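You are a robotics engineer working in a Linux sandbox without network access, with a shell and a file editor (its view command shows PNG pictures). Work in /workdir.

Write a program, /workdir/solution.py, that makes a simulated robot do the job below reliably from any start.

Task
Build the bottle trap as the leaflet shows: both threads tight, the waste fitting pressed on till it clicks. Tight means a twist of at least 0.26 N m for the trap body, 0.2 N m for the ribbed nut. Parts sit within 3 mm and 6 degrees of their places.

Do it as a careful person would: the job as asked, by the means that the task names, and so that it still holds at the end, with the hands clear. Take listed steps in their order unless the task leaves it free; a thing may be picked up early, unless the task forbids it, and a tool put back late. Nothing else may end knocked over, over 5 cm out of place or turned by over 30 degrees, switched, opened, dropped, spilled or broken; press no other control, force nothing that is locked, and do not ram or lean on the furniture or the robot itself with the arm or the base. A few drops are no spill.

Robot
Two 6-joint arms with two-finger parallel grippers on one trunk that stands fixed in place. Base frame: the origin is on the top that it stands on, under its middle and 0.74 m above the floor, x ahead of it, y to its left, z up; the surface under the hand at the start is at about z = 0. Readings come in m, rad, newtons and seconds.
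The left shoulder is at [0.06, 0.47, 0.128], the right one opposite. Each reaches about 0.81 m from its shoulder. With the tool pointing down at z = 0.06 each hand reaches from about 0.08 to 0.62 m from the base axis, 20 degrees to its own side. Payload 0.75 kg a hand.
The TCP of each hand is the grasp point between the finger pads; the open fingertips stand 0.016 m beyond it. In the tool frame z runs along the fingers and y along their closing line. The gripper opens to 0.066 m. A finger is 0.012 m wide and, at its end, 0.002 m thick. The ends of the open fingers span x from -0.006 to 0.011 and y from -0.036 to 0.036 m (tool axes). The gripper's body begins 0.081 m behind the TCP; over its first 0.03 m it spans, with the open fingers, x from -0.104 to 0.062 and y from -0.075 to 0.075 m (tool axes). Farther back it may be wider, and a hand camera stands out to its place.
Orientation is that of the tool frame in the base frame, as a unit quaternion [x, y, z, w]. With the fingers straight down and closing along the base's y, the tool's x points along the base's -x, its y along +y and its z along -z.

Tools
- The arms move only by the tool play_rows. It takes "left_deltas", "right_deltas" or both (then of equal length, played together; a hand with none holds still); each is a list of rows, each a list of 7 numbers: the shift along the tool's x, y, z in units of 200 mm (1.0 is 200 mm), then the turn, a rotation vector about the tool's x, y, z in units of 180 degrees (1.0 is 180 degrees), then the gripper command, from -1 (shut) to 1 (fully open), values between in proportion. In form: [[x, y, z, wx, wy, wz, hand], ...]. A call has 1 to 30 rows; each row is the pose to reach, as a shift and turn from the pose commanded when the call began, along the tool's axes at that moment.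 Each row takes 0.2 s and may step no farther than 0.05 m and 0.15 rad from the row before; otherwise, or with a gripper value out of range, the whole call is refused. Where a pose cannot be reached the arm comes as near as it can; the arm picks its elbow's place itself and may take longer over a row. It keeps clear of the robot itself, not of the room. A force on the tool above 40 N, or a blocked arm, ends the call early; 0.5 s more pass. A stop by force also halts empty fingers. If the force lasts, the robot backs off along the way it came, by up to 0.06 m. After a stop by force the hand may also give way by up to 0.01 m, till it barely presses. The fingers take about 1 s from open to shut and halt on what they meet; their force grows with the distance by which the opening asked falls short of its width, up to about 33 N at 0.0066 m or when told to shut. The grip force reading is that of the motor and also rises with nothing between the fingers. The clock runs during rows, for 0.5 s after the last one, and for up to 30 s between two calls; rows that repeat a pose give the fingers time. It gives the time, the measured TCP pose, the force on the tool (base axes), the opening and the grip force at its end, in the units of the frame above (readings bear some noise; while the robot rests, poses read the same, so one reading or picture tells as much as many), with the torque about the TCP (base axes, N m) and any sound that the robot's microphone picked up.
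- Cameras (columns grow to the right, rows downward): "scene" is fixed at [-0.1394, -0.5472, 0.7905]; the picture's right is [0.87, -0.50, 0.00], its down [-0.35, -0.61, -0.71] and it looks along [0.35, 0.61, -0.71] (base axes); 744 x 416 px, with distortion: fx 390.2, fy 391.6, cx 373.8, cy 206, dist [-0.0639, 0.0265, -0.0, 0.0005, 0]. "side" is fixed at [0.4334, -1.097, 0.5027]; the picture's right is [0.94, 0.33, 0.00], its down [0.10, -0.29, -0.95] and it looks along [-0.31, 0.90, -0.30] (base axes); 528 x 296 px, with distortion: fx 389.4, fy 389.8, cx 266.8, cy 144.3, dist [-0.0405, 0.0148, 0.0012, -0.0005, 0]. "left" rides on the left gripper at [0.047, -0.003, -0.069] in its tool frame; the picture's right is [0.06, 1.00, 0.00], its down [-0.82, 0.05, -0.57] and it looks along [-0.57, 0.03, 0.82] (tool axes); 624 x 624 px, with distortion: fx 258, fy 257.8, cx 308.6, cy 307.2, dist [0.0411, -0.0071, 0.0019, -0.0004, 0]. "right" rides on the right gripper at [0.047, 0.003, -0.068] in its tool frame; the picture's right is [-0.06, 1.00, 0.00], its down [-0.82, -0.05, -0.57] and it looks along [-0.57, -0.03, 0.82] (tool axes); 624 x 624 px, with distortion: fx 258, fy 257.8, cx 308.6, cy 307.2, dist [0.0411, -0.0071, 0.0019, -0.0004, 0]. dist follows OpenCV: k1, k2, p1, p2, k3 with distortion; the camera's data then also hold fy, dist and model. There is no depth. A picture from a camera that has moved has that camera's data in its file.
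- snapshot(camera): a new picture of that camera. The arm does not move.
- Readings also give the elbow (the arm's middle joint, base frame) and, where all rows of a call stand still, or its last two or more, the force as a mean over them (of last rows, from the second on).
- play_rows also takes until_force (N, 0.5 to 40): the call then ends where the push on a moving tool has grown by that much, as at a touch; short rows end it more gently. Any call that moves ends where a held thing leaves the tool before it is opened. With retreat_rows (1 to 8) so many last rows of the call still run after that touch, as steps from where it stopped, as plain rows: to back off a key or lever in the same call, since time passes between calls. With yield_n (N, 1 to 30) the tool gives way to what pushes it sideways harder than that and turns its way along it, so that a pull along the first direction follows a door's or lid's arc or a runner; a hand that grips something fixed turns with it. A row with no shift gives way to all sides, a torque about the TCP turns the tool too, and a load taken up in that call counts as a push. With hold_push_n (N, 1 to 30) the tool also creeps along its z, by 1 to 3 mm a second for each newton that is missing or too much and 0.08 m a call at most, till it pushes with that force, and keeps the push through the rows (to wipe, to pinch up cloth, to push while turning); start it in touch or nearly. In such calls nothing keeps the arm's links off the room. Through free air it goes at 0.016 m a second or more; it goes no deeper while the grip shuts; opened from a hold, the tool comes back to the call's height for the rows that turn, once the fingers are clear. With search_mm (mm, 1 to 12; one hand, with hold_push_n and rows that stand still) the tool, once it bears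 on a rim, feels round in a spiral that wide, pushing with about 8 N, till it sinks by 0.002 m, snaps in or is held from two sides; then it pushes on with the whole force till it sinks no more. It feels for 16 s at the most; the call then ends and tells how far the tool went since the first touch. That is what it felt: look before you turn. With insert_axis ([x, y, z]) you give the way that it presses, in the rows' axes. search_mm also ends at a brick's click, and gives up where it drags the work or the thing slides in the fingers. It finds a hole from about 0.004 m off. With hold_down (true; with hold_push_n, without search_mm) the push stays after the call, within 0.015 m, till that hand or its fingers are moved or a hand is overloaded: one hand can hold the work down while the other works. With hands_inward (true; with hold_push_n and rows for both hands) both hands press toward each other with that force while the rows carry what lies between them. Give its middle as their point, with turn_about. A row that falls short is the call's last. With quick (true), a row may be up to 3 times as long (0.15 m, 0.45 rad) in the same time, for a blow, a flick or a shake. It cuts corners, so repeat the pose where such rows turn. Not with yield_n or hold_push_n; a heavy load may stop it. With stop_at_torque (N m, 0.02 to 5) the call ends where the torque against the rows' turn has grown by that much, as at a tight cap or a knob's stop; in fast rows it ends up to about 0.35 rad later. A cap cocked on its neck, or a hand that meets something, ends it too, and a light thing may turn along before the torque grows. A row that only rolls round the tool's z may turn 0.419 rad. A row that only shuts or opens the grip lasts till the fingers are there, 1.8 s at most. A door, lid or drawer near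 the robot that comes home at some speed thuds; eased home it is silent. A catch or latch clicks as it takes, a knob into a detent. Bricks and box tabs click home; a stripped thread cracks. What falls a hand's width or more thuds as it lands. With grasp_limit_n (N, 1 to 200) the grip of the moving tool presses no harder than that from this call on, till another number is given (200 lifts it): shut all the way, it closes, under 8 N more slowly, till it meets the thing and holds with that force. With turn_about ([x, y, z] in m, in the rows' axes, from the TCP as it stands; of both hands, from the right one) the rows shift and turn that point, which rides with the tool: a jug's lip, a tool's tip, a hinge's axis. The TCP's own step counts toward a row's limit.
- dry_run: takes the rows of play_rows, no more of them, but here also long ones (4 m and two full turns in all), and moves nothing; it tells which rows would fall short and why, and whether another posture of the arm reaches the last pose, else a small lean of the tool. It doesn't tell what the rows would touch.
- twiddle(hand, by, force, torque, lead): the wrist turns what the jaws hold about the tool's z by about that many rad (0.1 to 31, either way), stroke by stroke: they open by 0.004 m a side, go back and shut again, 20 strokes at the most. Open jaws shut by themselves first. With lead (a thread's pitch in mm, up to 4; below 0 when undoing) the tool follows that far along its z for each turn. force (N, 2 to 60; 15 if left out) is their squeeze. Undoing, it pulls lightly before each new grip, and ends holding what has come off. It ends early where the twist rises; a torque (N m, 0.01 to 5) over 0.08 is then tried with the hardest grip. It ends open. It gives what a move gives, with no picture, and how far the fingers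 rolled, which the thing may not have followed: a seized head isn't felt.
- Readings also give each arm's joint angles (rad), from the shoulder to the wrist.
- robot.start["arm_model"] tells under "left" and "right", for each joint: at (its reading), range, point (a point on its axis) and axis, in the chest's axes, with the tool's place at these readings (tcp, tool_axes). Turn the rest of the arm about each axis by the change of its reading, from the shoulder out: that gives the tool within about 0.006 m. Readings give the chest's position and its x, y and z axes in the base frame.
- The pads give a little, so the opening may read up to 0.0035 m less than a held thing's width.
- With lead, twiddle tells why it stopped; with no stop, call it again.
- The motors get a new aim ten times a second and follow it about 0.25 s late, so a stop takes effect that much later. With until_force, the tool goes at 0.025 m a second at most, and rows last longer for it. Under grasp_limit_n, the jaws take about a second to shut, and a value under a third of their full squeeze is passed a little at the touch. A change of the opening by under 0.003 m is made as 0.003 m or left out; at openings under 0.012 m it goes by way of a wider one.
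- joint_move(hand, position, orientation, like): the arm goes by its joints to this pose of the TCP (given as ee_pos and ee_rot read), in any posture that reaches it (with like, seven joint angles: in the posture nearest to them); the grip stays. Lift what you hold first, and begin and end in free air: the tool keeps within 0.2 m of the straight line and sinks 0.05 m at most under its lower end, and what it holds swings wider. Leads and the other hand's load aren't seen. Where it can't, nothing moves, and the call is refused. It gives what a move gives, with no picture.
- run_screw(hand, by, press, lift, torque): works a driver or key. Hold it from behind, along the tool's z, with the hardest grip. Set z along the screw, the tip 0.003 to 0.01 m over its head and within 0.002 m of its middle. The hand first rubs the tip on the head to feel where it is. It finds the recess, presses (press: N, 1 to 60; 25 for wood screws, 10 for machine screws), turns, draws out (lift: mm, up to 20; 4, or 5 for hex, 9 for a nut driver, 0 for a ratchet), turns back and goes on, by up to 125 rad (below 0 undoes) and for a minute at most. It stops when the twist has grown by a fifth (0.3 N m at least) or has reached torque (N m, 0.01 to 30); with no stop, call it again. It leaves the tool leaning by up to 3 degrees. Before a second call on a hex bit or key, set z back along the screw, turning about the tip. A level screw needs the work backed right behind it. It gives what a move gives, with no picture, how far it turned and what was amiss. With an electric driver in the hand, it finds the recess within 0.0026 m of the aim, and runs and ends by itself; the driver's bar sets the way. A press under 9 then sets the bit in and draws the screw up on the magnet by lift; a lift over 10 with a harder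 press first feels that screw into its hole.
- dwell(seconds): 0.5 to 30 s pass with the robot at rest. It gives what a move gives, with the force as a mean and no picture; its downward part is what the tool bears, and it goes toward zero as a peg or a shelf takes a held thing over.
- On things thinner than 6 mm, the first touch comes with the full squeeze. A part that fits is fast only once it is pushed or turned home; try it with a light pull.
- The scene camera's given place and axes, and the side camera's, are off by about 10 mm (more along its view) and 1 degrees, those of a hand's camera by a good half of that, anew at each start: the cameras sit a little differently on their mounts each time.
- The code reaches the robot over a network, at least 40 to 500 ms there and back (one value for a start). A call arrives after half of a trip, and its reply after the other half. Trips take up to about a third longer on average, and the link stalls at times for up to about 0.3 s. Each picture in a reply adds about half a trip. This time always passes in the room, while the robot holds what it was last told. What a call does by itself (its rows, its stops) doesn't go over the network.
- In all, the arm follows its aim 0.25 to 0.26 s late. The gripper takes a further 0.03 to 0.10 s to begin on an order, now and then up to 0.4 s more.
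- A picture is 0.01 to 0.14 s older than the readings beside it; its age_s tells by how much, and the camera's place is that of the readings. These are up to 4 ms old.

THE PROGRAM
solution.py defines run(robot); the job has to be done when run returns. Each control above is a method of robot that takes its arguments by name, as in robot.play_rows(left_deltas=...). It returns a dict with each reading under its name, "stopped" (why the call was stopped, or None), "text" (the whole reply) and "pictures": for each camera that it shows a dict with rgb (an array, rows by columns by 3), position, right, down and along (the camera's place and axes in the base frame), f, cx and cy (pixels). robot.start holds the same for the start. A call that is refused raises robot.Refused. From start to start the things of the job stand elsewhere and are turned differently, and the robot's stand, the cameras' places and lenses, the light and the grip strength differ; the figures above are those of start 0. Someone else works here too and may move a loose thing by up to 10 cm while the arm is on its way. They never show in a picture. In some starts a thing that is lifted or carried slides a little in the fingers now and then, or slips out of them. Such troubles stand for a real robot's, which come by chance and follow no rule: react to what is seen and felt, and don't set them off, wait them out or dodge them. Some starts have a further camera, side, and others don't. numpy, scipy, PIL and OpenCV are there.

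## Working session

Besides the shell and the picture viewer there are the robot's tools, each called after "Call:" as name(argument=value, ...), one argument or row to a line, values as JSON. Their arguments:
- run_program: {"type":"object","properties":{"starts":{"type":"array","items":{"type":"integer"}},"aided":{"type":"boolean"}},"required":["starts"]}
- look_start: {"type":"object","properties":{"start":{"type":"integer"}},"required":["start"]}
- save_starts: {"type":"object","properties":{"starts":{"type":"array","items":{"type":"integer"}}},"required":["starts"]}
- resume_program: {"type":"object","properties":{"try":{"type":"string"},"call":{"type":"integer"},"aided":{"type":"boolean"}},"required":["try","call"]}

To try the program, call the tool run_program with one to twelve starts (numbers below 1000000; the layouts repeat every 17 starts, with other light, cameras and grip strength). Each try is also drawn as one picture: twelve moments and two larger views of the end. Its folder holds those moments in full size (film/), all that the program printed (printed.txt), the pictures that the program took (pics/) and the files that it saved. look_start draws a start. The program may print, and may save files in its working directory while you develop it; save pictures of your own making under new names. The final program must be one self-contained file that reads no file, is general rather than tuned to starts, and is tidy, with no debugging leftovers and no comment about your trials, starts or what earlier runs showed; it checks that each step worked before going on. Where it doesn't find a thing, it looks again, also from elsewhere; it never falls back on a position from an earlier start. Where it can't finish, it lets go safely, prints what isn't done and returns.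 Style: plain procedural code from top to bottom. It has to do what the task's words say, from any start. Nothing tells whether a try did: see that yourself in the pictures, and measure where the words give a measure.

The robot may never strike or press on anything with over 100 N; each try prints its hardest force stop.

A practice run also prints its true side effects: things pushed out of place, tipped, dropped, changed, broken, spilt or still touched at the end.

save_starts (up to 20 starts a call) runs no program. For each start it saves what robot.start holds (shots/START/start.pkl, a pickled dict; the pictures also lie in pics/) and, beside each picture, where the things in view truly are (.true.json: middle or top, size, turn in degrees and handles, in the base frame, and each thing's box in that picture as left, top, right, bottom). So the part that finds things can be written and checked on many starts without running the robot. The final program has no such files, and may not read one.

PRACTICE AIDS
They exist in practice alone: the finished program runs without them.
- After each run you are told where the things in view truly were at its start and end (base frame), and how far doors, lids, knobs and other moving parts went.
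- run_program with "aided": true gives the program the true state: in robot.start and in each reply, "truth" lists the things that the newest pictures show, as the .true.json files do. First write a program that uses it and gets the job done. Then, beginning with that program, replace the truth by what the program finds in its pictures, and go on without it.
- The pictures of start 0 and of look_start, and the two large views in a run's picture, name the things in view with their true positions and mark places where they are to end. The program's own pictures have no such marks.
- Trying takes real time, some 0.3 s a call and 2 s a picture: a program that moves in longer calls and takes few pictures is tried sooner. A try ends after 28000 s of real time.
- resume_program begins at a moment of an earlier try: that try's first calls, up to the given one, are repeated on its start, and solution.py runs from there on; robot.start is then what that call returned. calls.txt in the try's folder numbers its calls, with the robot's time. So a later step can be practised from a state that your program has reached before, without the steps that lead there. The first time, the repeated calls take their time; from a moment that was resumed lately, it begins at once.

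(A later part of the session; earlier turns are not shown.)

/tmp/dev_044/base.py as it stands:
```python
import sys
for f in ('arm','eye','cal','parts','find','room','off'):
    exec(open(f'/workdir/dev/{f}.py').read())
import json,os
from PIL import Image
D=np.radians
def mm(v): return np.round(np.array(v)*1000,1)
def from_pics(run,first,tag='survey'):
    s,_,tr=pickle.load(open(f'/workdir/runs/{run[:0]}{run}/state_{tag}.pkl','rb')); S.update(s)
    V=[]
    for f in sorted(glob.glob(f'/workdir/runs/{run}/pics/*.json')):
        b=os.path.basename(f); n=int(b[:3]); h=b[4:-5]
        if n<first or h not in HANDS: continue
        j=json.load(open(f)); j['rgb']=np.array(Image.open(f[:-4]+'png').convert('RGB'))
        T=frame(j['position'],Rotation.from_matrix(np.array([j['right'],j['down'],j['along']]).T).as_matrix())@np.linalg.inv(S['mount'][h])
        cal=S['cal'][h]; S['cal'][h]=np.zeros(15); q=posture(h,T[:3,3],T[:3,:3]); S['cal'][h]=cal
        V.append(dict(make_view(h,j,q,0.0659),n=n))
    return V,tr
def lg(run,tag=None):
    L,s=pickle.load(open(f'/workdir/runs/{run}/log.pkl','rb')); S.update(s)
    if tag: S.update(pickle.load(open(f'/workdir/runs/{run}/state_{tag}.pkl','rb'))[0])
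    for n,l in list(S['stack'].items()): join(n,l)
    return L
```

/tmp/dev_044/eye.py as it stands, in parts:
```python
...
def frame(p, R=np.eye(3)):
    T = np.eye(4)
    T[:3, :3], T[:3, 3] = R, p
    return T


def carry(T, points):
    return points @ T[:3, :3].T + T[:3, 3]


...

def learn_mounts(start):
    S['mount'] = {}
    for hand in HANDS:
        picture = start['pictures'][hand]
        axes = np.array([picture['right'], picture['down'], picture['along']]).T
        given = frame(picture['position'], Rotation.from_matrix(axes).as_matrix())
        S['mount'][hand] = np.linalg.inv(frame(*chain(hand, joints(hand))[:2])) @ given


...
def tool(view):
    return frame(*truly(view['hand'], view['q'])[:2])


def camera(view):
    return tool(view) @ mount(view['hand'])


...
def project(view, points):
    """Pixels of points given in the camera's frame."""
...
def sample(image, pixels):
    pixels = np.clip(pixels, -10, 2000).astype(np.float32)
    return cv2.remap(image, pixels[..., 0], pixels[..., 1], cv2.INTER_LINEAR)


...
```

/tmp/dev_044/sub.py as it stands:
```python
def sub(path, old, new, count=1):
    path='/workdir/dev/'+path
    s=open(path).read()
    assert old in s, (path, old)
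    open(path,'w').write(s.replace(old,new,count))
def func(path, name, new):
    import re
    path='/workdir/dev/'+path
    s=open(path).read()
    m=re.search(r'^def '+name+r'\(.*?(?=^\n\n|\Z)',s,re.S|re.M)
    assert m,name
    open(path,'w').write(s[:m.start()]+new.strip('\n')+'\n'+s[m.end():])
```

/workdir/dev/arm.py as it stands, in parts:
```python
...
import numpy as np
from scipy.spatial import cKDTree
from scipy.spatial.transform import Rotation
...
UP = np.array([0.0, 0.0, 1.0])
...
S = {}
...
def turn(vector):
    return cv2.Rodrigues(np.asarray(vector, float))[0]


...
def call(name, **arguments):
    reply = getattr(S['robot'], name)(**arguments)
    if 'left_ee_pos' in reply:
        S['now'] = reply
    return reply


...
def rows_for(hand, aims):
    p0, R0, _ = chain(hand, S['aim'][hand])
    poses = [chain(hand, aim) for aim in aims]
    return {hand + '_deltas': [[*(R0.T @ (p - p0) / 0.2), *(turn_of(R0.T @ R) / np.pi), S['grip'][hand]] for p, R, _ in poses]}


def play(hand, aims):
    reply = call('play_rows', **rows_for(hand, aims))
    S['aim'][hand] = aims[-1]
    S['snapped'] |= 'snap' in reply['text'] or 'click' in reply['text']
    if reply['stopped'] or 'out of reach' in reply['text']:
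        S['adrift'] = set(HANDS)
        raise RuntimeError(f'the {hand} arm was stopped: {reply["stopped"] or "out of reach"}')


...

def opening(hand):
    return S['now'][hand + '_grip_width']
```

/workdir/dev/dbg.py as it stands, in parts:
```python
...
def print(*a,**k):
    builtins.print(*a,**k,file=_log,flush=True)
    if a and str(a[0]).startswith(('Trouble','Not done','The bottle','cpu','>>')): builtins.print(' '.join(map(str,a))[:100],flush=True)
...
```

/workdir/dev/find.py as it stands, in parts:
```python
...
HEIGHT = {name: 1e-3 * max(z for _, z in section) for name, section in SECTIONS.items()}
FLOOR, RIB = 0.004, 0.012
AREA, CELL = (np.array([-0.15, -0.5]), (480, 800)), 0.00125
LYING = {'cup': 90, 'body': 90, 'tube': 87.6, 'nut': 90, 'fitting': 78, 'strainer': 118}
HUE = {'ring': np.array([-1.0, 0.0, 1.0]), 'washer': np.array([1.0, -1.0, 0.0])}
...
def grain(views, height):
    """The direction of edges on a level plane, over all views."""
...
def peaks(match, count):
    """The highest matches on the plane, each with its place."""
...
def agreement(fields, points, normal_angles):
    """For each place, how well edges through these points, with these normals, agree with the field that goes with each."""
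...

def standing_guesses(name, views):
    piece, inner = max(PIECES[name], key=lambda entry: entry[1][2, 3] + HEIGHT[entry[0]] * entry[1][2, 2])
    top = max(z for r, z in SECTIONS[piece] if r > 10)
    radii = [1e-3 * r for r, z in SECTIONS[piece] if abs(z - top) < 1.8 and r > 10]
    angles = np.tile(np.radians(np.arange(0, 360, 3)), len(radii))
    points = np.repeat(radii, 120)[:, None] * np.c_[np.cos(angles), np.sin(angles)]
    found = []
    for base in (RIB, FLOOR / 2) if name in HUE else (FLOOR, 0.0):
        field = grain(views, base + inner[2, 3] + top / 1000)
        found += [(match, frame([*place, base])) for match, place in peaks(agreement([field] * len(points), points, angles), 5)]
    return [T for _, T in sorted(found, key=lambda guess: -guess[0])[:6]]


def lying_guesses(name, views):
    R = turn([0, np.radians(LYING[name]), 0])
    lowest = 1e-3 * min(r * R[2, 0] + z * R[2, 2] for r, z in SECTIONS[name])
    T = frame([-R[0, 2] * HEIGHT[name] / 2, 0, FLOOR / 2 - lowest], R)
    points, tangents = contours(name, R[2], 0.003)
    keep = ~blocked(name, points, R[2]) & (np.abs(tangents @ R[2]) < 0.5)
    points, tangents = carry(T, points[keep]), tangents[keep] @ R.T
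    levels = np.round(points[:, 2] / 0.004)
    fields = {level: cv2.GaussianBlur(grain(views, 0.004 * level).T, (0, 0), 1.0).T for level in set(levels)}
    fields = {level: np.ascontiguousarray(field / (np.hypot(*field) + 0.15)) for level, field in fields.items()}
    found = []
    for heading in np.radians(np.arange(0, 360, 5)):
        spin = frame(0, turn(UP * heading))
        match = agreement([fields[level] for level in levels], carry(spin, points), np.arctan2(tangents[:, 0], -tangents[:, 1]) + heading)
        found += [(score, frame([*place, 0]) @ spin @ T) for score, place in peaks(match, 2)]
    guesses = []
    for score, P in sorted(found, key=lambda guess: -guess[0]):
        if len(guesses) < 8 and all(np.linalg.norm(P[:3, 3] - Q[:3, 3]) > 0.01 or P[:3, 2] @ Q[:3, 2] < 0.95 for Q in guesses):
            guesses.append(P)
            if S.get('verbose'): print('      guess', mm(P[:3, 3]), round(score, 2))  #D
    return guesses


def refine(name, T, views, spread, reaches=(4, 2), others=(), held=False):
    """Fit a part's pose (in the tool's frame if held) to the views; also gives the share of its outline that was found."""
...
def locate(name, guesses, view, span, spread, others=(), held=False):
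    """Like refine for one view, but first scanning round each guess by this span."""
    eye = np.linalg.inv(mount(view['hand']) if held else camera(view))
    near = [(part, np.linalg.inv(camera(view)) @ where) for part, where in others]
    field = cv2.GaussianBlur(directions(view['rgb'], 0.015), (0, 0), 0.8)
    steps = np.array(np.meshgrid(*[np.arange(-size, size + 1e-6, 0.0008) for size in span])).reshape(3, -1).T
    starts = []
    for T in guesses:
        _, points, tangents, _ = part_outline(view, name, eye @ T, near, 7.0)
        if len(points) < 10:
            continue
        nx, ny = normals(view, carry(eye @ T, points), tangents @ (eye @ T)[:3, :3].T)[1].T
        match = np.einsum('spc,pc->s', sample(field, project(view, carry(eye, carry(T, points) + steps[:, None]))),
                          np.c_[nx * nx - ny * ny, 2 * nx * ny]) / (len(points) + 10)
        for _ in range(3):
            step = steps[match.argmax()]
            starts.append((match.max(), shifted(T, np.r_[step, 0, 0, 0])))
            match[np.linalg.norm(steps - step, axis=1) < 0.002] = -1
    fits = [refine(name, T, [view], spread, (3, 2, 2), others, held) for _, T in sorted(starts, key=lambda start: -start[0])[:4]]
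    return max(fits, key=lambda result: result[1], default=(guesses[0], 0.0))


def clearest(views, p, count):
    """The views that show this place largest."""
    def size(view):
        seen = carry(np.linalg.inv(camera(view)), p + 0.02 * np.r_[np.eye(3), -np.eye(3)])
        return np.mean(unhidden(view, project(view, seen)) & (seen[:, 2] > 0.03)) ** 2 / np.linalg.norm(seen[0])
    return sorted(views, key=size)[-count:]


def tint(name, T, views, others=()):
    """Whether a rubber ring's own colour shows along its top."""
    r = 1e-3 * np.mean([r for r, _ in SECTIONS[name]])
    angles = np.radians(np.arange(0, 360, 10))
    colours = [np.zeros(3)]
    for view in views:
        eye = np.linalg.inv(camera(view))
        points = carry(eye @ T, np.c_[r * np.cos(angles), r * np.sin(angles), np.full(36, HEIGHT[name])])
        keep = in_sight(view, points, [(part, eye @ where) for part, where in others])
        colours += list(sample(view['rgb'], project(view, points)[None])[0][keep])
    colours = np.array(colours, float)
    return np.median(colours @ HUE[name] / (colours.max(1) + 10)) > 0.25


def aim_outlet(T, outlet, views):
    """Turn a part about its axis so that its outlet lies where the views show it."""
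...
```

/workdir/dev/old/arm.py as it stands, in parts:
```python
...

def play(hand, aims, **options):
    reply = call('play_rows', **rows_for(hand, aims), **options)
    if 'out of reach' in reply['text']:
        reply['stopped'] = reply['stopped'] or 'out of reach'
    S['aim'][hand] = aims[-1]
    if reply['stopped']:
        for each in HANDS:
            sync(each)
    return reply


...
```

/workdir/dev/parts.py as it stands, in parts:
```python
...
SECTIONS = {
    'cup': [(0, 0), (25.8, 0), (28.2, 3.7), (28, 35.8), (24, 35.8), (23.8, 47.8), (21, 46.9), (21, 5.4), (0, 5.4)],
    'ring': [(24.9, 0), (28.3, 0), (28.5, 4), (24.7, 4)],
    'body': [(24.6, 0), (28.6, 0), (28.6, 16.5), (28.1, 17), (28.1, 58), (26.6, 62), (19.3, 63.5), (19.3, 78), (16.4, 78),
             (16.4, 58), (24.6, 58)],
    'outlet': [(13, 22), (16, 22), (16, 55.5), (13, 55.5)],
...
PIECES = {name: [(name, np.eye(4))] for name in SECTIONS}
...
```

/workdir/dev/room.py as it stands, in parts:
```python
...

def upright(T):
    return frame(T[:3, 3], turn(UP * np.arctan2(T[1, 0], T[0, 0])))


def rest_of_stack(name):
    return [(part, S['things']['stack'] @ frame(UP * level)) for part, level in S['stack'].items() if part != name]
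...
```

View /workdir/pics/a.png

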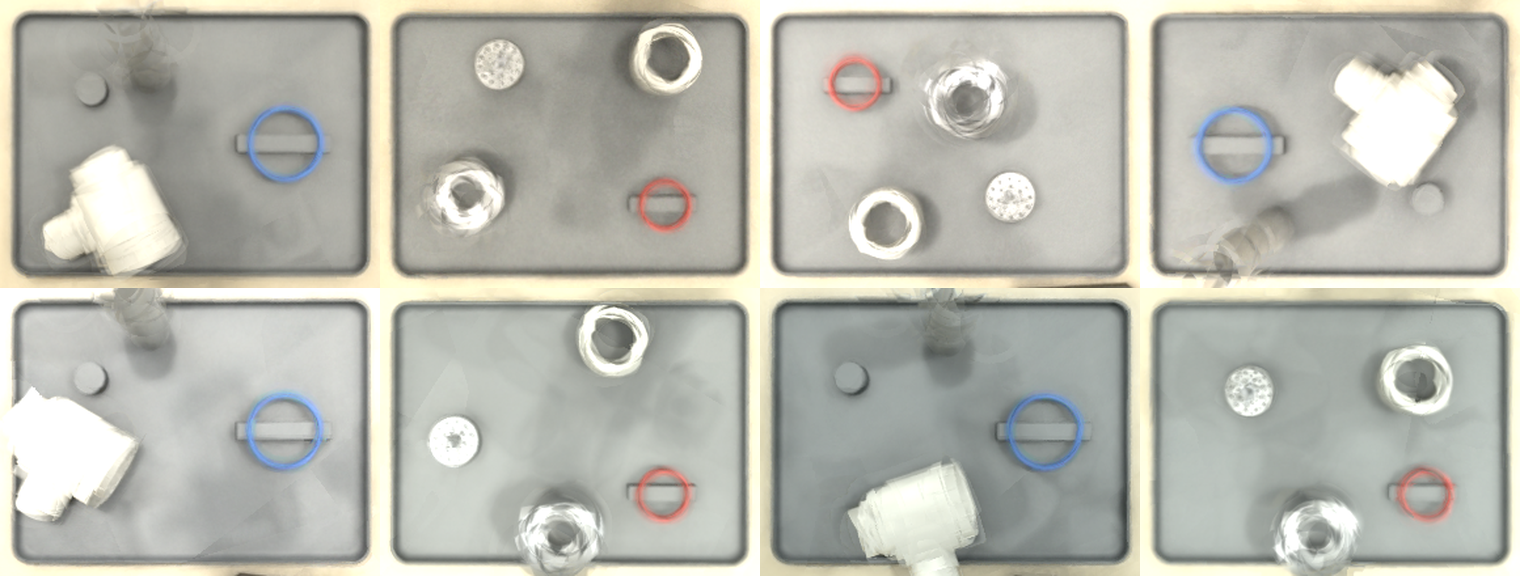

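```bash
cd /workdir; for f in runs/046_*/log.txt; do echo -n "$(echo $f | cut -c15-16) "; grep -E "sunk|gauge body" $f | sed -E 's/.*sunk ([-0-9.]+) .*/s\1/; s/.*gauge body \[ *[-0-9.]+ +[-0-9.]+ +([-0-9.]+) *\].*\] ([0-9.]+) .*/z\1(\2)/' | tr '\n' ' '; grep -E "^[0-9.]+:" $f | head -1 | awk '{print $NF}'; done; grep -h "axes" runs/046_*/log.txt | awk '{print $2, $NF}' | sort -k1,1 -k2,2n | awk '{a[$1]=a[$1]" "$2} END{for(k in a) print k, a[k]}' | cut -c1-200; grep -h "sight" runs/046_*/log.txt | awk '{print $2, $NF}' | sort -k1,1 -k2,2n | awk '{c[$1]++; if(c[$1]<9) a[$1]=a[$1]" "$2} END{for(k in a) print k, a[k]}'; grep -h "held" runs/046_*/log.txt | grep -v left| awk '{print $2, $NF}' | sort -k1,1 -k2,2n | awk '{c[$1]++; if(c[$1]<9) a[$1]=a[$1]" "$2} END{for(k in a) print "held",k, a[k]}'
```

```text
21 s1.9 z44.8(0.6) s3.8 z42.(0.6) z40.(0.53) 12.84:0.60/194.9
22 s1.9 z44.8(0.67) s3.1 z42.1(0.7) z40.(0.58) 12.84:0.65/190.6
27 34 36 s1.9 z44.5(0.73) s3.7 z42.(0.72) z39.8(0.63) 12.88:0.64/191.4
37 s2.6 z45.1(0.59) s4.2 z42.2(0.63) z40.2(0.55) 12.60:0.74/187.0
41 s2.1 z45.1(0.74) s4.1 z42.5(0.72) z40.2(0.64) 12.64:0.62/192.3
42 s1.3 z44.6(0.66) s2.4 z41.8(0.73) z39.7(0.64) 13.10:0.74/193.0
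43 s1.9 z44.7(0.62) s2.9 z42.2(0.62) z40.2(0.66) 12.70:0.60/194.5
45 s1.8 z45.(0.56) s2.7 z42.2(0.57) z39.9(0.55) 12.73:0.67/193.3
46 s1.7 z45.4(0.65) s3.8 z42.5(0.63) z40.5(0.64) 12.78:0.67/192.7
47 s0.7 z44.9(0.59) s3.9 z42.(0.55) z40.7(0.52) 12.70:0.66/193.4
washer  -5.0 16.9 17.6 17.9 17.9 17.9 17.9 17.9 17.9 17.9 17.9 17.9 17.9 17.9 17.9 18.3 18.3 18.3 18.6 18.6 19.0 19.0 20.0 20.0 20.0 20.0 20.0 20.0 20.0 20.0 20.0 20.0 20.0 20.0 20.0 20.0
body  -26.4 -15.0 -12.4 -12.4 -11.9 -10.7 -10.1 -10.1 0.4 14.4 16.9 16.9 16.9 17.7 18.9 19.0 19.7 19.8 20.0 20.0 20.0 20.0 20.0 20.0 20.0 20.0
ring  -3.3 11.6 17.3 17.8 17.9 17.9 17.9 17.9 18.3 18.3 18.3 18.3
tube  20.0 20.0 20.0 20.0 20.0 20.0 20.0 20.0 20.0
cup  -1.8 0.2 1.3 6.0 6.8 14.6 18.3 18.5 18.6 18.6 19.7 20.0
washer  0.13 0.18 0.35 0.35 0.35 0.36 0.37 0.37
place_cup  144
body  0.13 0.4 0.41 0.43 0.45 0.47 0.58 0.59
<lambda>  426 438 450 470 472 484 485 494
ring  0.68 0.69 0.69 0.69 0.7 0.7 0.71 0.72
tube  0.61 0.63 0.63 0.63 0.64 0.67 0.71 0.71
cup  0.09 0.63 0.63 0.64 0.65 0.65 0.65 0.65
stack  0.46 0.49 0.5 0.54 0.54 0.55 0.55 0.55
screw_on_body  262 266 291 323
held washer  0.23 0.26 0.26 0.26 0.27 0.27 0.27 0.28
held body  0.13 0.49 0.51 0.52 0.52 0.52 0.53 0.54
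held ring  0.13 0.63 0.64 0.66 0.66 0.67 0.67 0.68
held tube  0.58 0.63 0.64 0.64 0.64 0.65 0.65 0.66
held cup  0.59 0.61 0.62 0.64 0.64 0.65 0.65 0.66
held stack  0.45 0.48 0.48 0.5 0.5 0.52 0.53 0.54
```

```bash
cp -r /workdir/dev /tmp/dev_046; cd /workdir/dev; cat > /tmp/ed1.py <<'E'
from sub import *
sub('arm.py','from scipy.spatial import cKDTree','from scipy.ndimage import uniform_filter\nfrom scipy.spatial import cKDTree')
sub('arm.py','''def play(hand, aims):
    reply = call('play_rows', **rows_for(hand, aims))''','''def play(hand, aims, **options):
    reply = call('play_rows', **rows_for(hand, aims), **options)''')
sub('arm.py','''def opening(hand):''','''def shut(hand, force=200):
    S['grip'][hand] = -1.0
    play(hand, [S['aim'][hand]] * (6 if force > 8 else 14), grasp_limit_n=force)


def opening(hand):''')
sub('eye.py','''def learn_mounts(start):''','''def aslant(angle, heading):
    """Axes whose z leans by this angle toward this heading."""
    return turn(UP * heading) @ turn([0, angle, 0])


def axes_along(axis):
    return aslant(np.arccos(np.clip(axis[2], -1, 1)), np.arctan2(axis[1], axis[0]))


def upright(T):
    return frame(T[:3, 3], aslant(0, np.arctan2(T[1, 0], T[0, 0])))


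def lattice(*steps):
    return np.stack(np.meshgrid(*steps, indexing='ij'), -1)


def learn_mounts(start):''')
sub('room.py','''def upright(T):
    return frame(T[:3, 3], turn(UP * np.arctan2(T[1, 0], T[0, 0])))


''','')
sub('find.py',"LYING = {'cup': 90, 'body': 90,","LYING = {'cup': 90, 'body': 90, 'stack': 90,")
func('find.py','standing_guesses','''
def rim_places(views, piece, z, height):
    """Places, each with its match, where the views show the rims that a piece has at z lying level at this height."""
    radii = [1e-3 * r for r, level in SECTIONS[piece] if abs(level - z) < 1.8 and r > 10]
    angles = np.tile(np.radians(np.arange(0, 360, 3)), len(radii))
    points = np.repeat(radii, 120)[:, None] * np.c_[np.cos(angles), np.sin(angles)]
    return peaks(agreement([grain(views, height)] * len(points), points, angles), 5)


def standing_guesses(name, views, bases=(FLOOR, 0.0)):
    piece, inner = max(PIECES[name], key=lambda entry: entry[1][2, 3] + HEIGHT[entry[0]] * entry[1][2, 2])
    top = max(z for r, z in SECTIONS[piece] if r > 10)
    found = [(match, frame([*place, base])) for base in bases for match, place in rim_places(views, piece, top, base + inner[2, 3] + top / 1000)]
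    return [T for _, T in sorted(found, key=lambda guess: -guess[0])[:6]]


def leaning_guesses(name, views):
    pivot = frame(UP * 0.8 * HEIGHT[name])
    return [T @ pivot @ frame(0, aslant(0.22, heading)) @ np.linalg.inv(pivot)
            for T in standing_guesses(name, views, [0.008])[:3] for heading in np.radians(np.arange(0, 360, 72))]


def inverted_guesses(name, views):
    height = FLOOR / 2 + HEIGHT[name]
    places = rim_places(views, name, 0, height) if name in ('cup', 'nut', 'fitting') else []
    return [frame([*place, height], aslant(np.pi, 0)) for _, place in places]


def coloured(name, colours):
    colours = np.float32(colours)
    return colours @ HUE[name] / (colours.max(-1) + 10)


def ring_guesses(name, views):
    """Circles through the places where the views agree on thin lines in a rubber ring's colour."""
    masks = [cv2.morphologyEx(np.uint8(coloured(name, view['rgb']) > 0.35), cv2.MORPH_TOPHAT, np.ones((25, 25))) for view in views]

    def votes(points, width):
        total = np.zeros(points.shape[:-1])
        for view, mask in zip(views, masks):
            if mask.any():
                pixels = project(view, carry(np.linalg.inv(camera(view)), points)).reshape(-1, points.shape[2], 2)
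                total += sample(cv2.dilate(mask, np.ones((width, width))), pixels).reshape(total.shape)
        return total

    room = lattice(np.arange(-0.12, 0.42, 0.006), np.arange(-0.48, 0.48, 0.006), np.arange(0.002, 0.19, 0.006))
    density, guesses = uniform_filter(np.maximum(votes(room, 5) - 1, 0) ** 3, 9, mode='constant'), []
    for _ in range(3):
        middle = room.reshape(-1, 3)[density.argmax()]
        density[np.linalg.norm(room - middle, axis=-1) < 0.06] = 0
        near = middle + lattice(*[np.arange(-0.045, 0.045, 0.0015)] * 3)
        count = votes(near, 1)
        for share in (0.55, 0.8):
            cloud = near[count >= max(share * count.max(), 2)]
            if len(cloud) > 30:
                normal = np.linalg.eigh(np.cov(cloud.T))[1][:, 0]
                R = axes_along(np.copysign(1, normal[2]) * normal)
                flat = (cloud - cloud.mean(0)) @ R[:, :2]
                centre = np.linalg.lstsq(np.c_[2 * flat, np.ones(len(flat))], (flat ** 2).sum(1), rcond=None)[0][:2]
                guesses.append(frame(cloud.mean(0) + R @ np.r_[centre, -HEIGHT[name] / 2], R))
    return guesses
''')
sub('find.py','''def lying_guesses(name, views):
    R = turn''','''def lying_guesses(name, views):
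    if name == 'stack':
        return [T @ frame(-UP * S['stack']['body']) for T in lying_guesses('body', views)] if 'body' in S['stack'] else []
    R = turn''')
sub('find.py',"LYING = {'cup': 90, 'body': 90, 'stack': 90,","LYING = {'cup': 90, 'body': 90,")
sub('find.py','''    colours = np.array(colours, float)
    return np.median(colours @ HUE[name] / (colours.max(1) + 10)) > 0.25''','''    return np.median(coloured(name, colours)) > 0.25''')
func('find.py','find','''
def find(name, views, known, hints=()):
    """The best pose for a part in these views, away from the known parts, and the share of its outline that was found."""
    PIECES['barrel'] = [(piece, inner) for piece, inner in PIECES[name] if piece != 'outlet']
    others, best = list(known.items()), (np.eye(4), 0.0)
    for guesses in [ring_guesses] if name in HUE else [standing_guesses, lambda *_: hints, lying_guesses, inverted_guesses, leaning_guesses]:
        for T in guesses(name, views) if best[1] < 0.66 else []:
            middle = carry(T, UP * HEIGHT[name] / 2)
            if name not in HUE and any(np.linalg.norm(carry(P, UP * HEIGHT[part] / 2) - middle) < 0.025 for part, P in others):
                continue
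            near, tilt = clearest(views, middle, 4), 0.08 * (abs(T[2, 2]) < 1)
            T, share = refine('barrel', T, near, [0.004, 0.004, 0.003, tilt, tilt, tilt], (5, 3, 2), others)
            if S.get('verbose'): print('     ',guesses.__name__,name,np.round(T[:3,3]*1000),round(np.degrees(np.arccos(min(T[2,2],1)))),round(share,2))  #D
            if share > best[1] and (name not in HUE or tint(name, T, near, others)):
                best = (upright(T) if T[2, 2] > 0.997 else T, share)
    if 'outlet' in dict(PIECES[name]) and best[1]:
        near = clearest(views, carry(best[0], UP * HEIGHT[name] / 2), 5)
        spread = [0.002] * 3 + [0.06 * (best[0][2, 2] < 0.997)] * 2 + [0.08]
        best = refine(name, aim_outlet(best[0], dict(PIECES[name])['outlet'], near), near, spread, others=others)
    return best
''')
sub('find.py',"steps = np.array(np.meshgrid(*[np.arange(-size, size + 1e-6, 0.0008) for size in span])).reshape(3, -1).T","steps = lattice(*[np.arange(-size, size + 1e-6, 0.0008) for size in span]).reshape(-1, 3)")
E
PYTHONPATH=. python3 /tmp/ed1.py; cat > /tmp/t1.py <<'E'
exec(open('/workdir/dev/base.py').read())
for run in sorted(glob.glob('/workdir/runs/046_*')):
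    run=os.path.basename(run); L=lg(run,'0'); known=dict(S['things']); V=L[:18]
    out=[]
    for name in ('ring','washer'):
        t=time.process_time(); T,s=find(name,V,{})
        out.append(f"{name} {mm(T[:3,3]-known[name][:3,3])} {np.degrees(np.arccos(min(1,T[2,2]))):.0f} {s:.2f} {time.process_time()-t:.1f}s")
    print(run,*out)
for run,name,n0 in (('046_start27','ring',187),('046_start36','washer',392),('046_start37','washer',425),('046_start21','washer',494),('046_start47','washer',516)):
    L=lg(run); V=[v for v in L if v['n']>n0+2]; V=[v for v in V if tool(v)[2,3]>0.2][:5]
    S['verbose']=1; S['things'].pop(name,None)
    T,s=find(name,V,S['things']); print(run,mm(carry(T,UP*HEIGHT[name]/2)),np.degrees(np.arccos(min(1,T[2,2]))).round(),round(s,2),[(t['centre'],t['tilt']) for k,t in V[-1]['truth'].items() if k.endswith(name)])
E
python3 /tmp/t1.py
```

```text
046_start21 ring [-0.1  0.  -0.2] 0 0.82 2.1s washer [0.1 0.1 0. ] 0 0.84 1.8s
046_start22 ring [-0.  -0.3 -0.6] 0 0.83 1.5s washer [-0.1  0.  -0.1] 0 0.88 1.7s
046_start27 ring [ 0.   0.  -0.3] 0 0.77 1.6s washer [-0.1  0.1 -0.3] 0 0.81 1.7s
046_start34 ring [-0.  -0.  -0.3] 0 0.81 2.2s washer [-0.1 -0.1 -0.2] 0 0.87 1.7s
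046_start36 ring [-0.1 -0.2 -0.5] 0 0.87 1.8s washer [-0.  0. -0.] 0 0.89 1.8s
046_start37 ring [-0.  -0.1 -0.2] 0 0.82 1.3s washer [ 0.1  0.1 -0.5] 0 0.84 1.4s
046_start41 ring [ 0.  -0.1 -0.2] 0 0.85 1.6s washer [-0.1  0.2 -0.2] 0 0.89 2.0s
046_start42 ring [-0.1  0.1 -0.1] 0 0.84 1.9s washer [ 0.  -0.  -0.1] 0 0.86 1.5s
046_start43 ring [-0.1 -0.  -0.3] 0 0.84 1.5s washer [-0. -0.  0.] 0 0.86 1.4s
046_start45 ring [ 0.  -0.1 -0.2] 0 0.82 1.5s washer [ 0.1 -0.   0.5] 0 0.85 1.4s
046_start46 ring [-0.  -0.1 -0.2] 0 0.83 1.6s washer [ 0.5 -0.3  0.9] 0 0.77 1.5s
046_start47 ring [ 0.  -0.1 -0.3] 0 0.77 1.5s washer [0.4 0.  0.4] 0 0.87 1.5s
      ring_guesses ring [182.  -9.  27.] 83 0.69
      ring_guesses ring [184. -10.  28.] 78 0.76
      ring_guesses ring [186.  -6.  11.] 85 0.52
      ring_guesses ring [184. -10.  27.] 78 0.76
      ring_guesses ring [175. -25.  54.] 84 0.32
      ring_guesses ring [177. -19.  43.] 90 0.38
046_start27 [185.3 -11.5  28.5] 78.0 0.76 [([0.184, -0.013, 0.028], 78)]
      ring_guesses washer [  62. -191.   15.] 63 0.44
      ring_guesses washer [  61. -189.   11.] 42 0.56
      ring_guesses washer [  73. -201.   62.] 84 0.27
      ring_guesses washer [  72. -200.   61.] 91 0.32
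      ring_guesses washer [  74. -184.    6.] 82 0.3
      ring_guesses washer [  74. -185.   10.] 76 0.27
046_start36 [  60.7 -186.8   13.2] 42.0 0.56 [([0.053, -0.184, 0.015], 26)]
      ring_guesses washer [  62. -209.   19.] 71 0.35
      ring_guesses washer [  60. -207.   12.] 45 0.57
      ring_guesses washer [  70. -214.   59.] 85 0.24
      ring_guesses washer [  67. -217.   57.] 93 0.26
      ring_guesses washer [  47. -199.   -4.] 82 0.37
      ring_guesses washer [  49. -199.    3.] 77 0.38
046_start37 [  59.5 -204.5   14.6] 45.0 0.57 [([0.065, -0.204, 0.015], 26)]
      ring_guesses washer [  62. -170.   14.] 58 0.32
      ring_guesses washer [  60. -168.    9.] 32 0.62
      ring_guesses washer [  82. -168.   47.] 75 0.21
      ring_guesses washer [  77. -172.   22.] 49 0.3
      ring_guesses washer [  49. -157.   -4.] 79 0.36
      ring_guesses washer [  50. -157.    1.] 71 0.33
046_start21 [  59.8 -166.4   11.2] 32.0 0.62 [([0.061, -0.166, 0.011], 13)]
      ring_guesses washer [92. 35.  1.] 36 0.53
      ring_guesses washer [91. 32. -1.] 1 0.83
      ring_guesses washer [107.  39.  -2.] 81 0.3
      ring_guesses washer [105.  42.   3.] 85 0.3
      ring_guesses washer [98. 42. 68.] 84 0.15
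      ring_guesses washer [92. 29. 63.] 77 0.18
046_start47 [91.4 32.2  2.2] 0.0 0.83 [([0.074, 0.105, 0.003], 0)]
```

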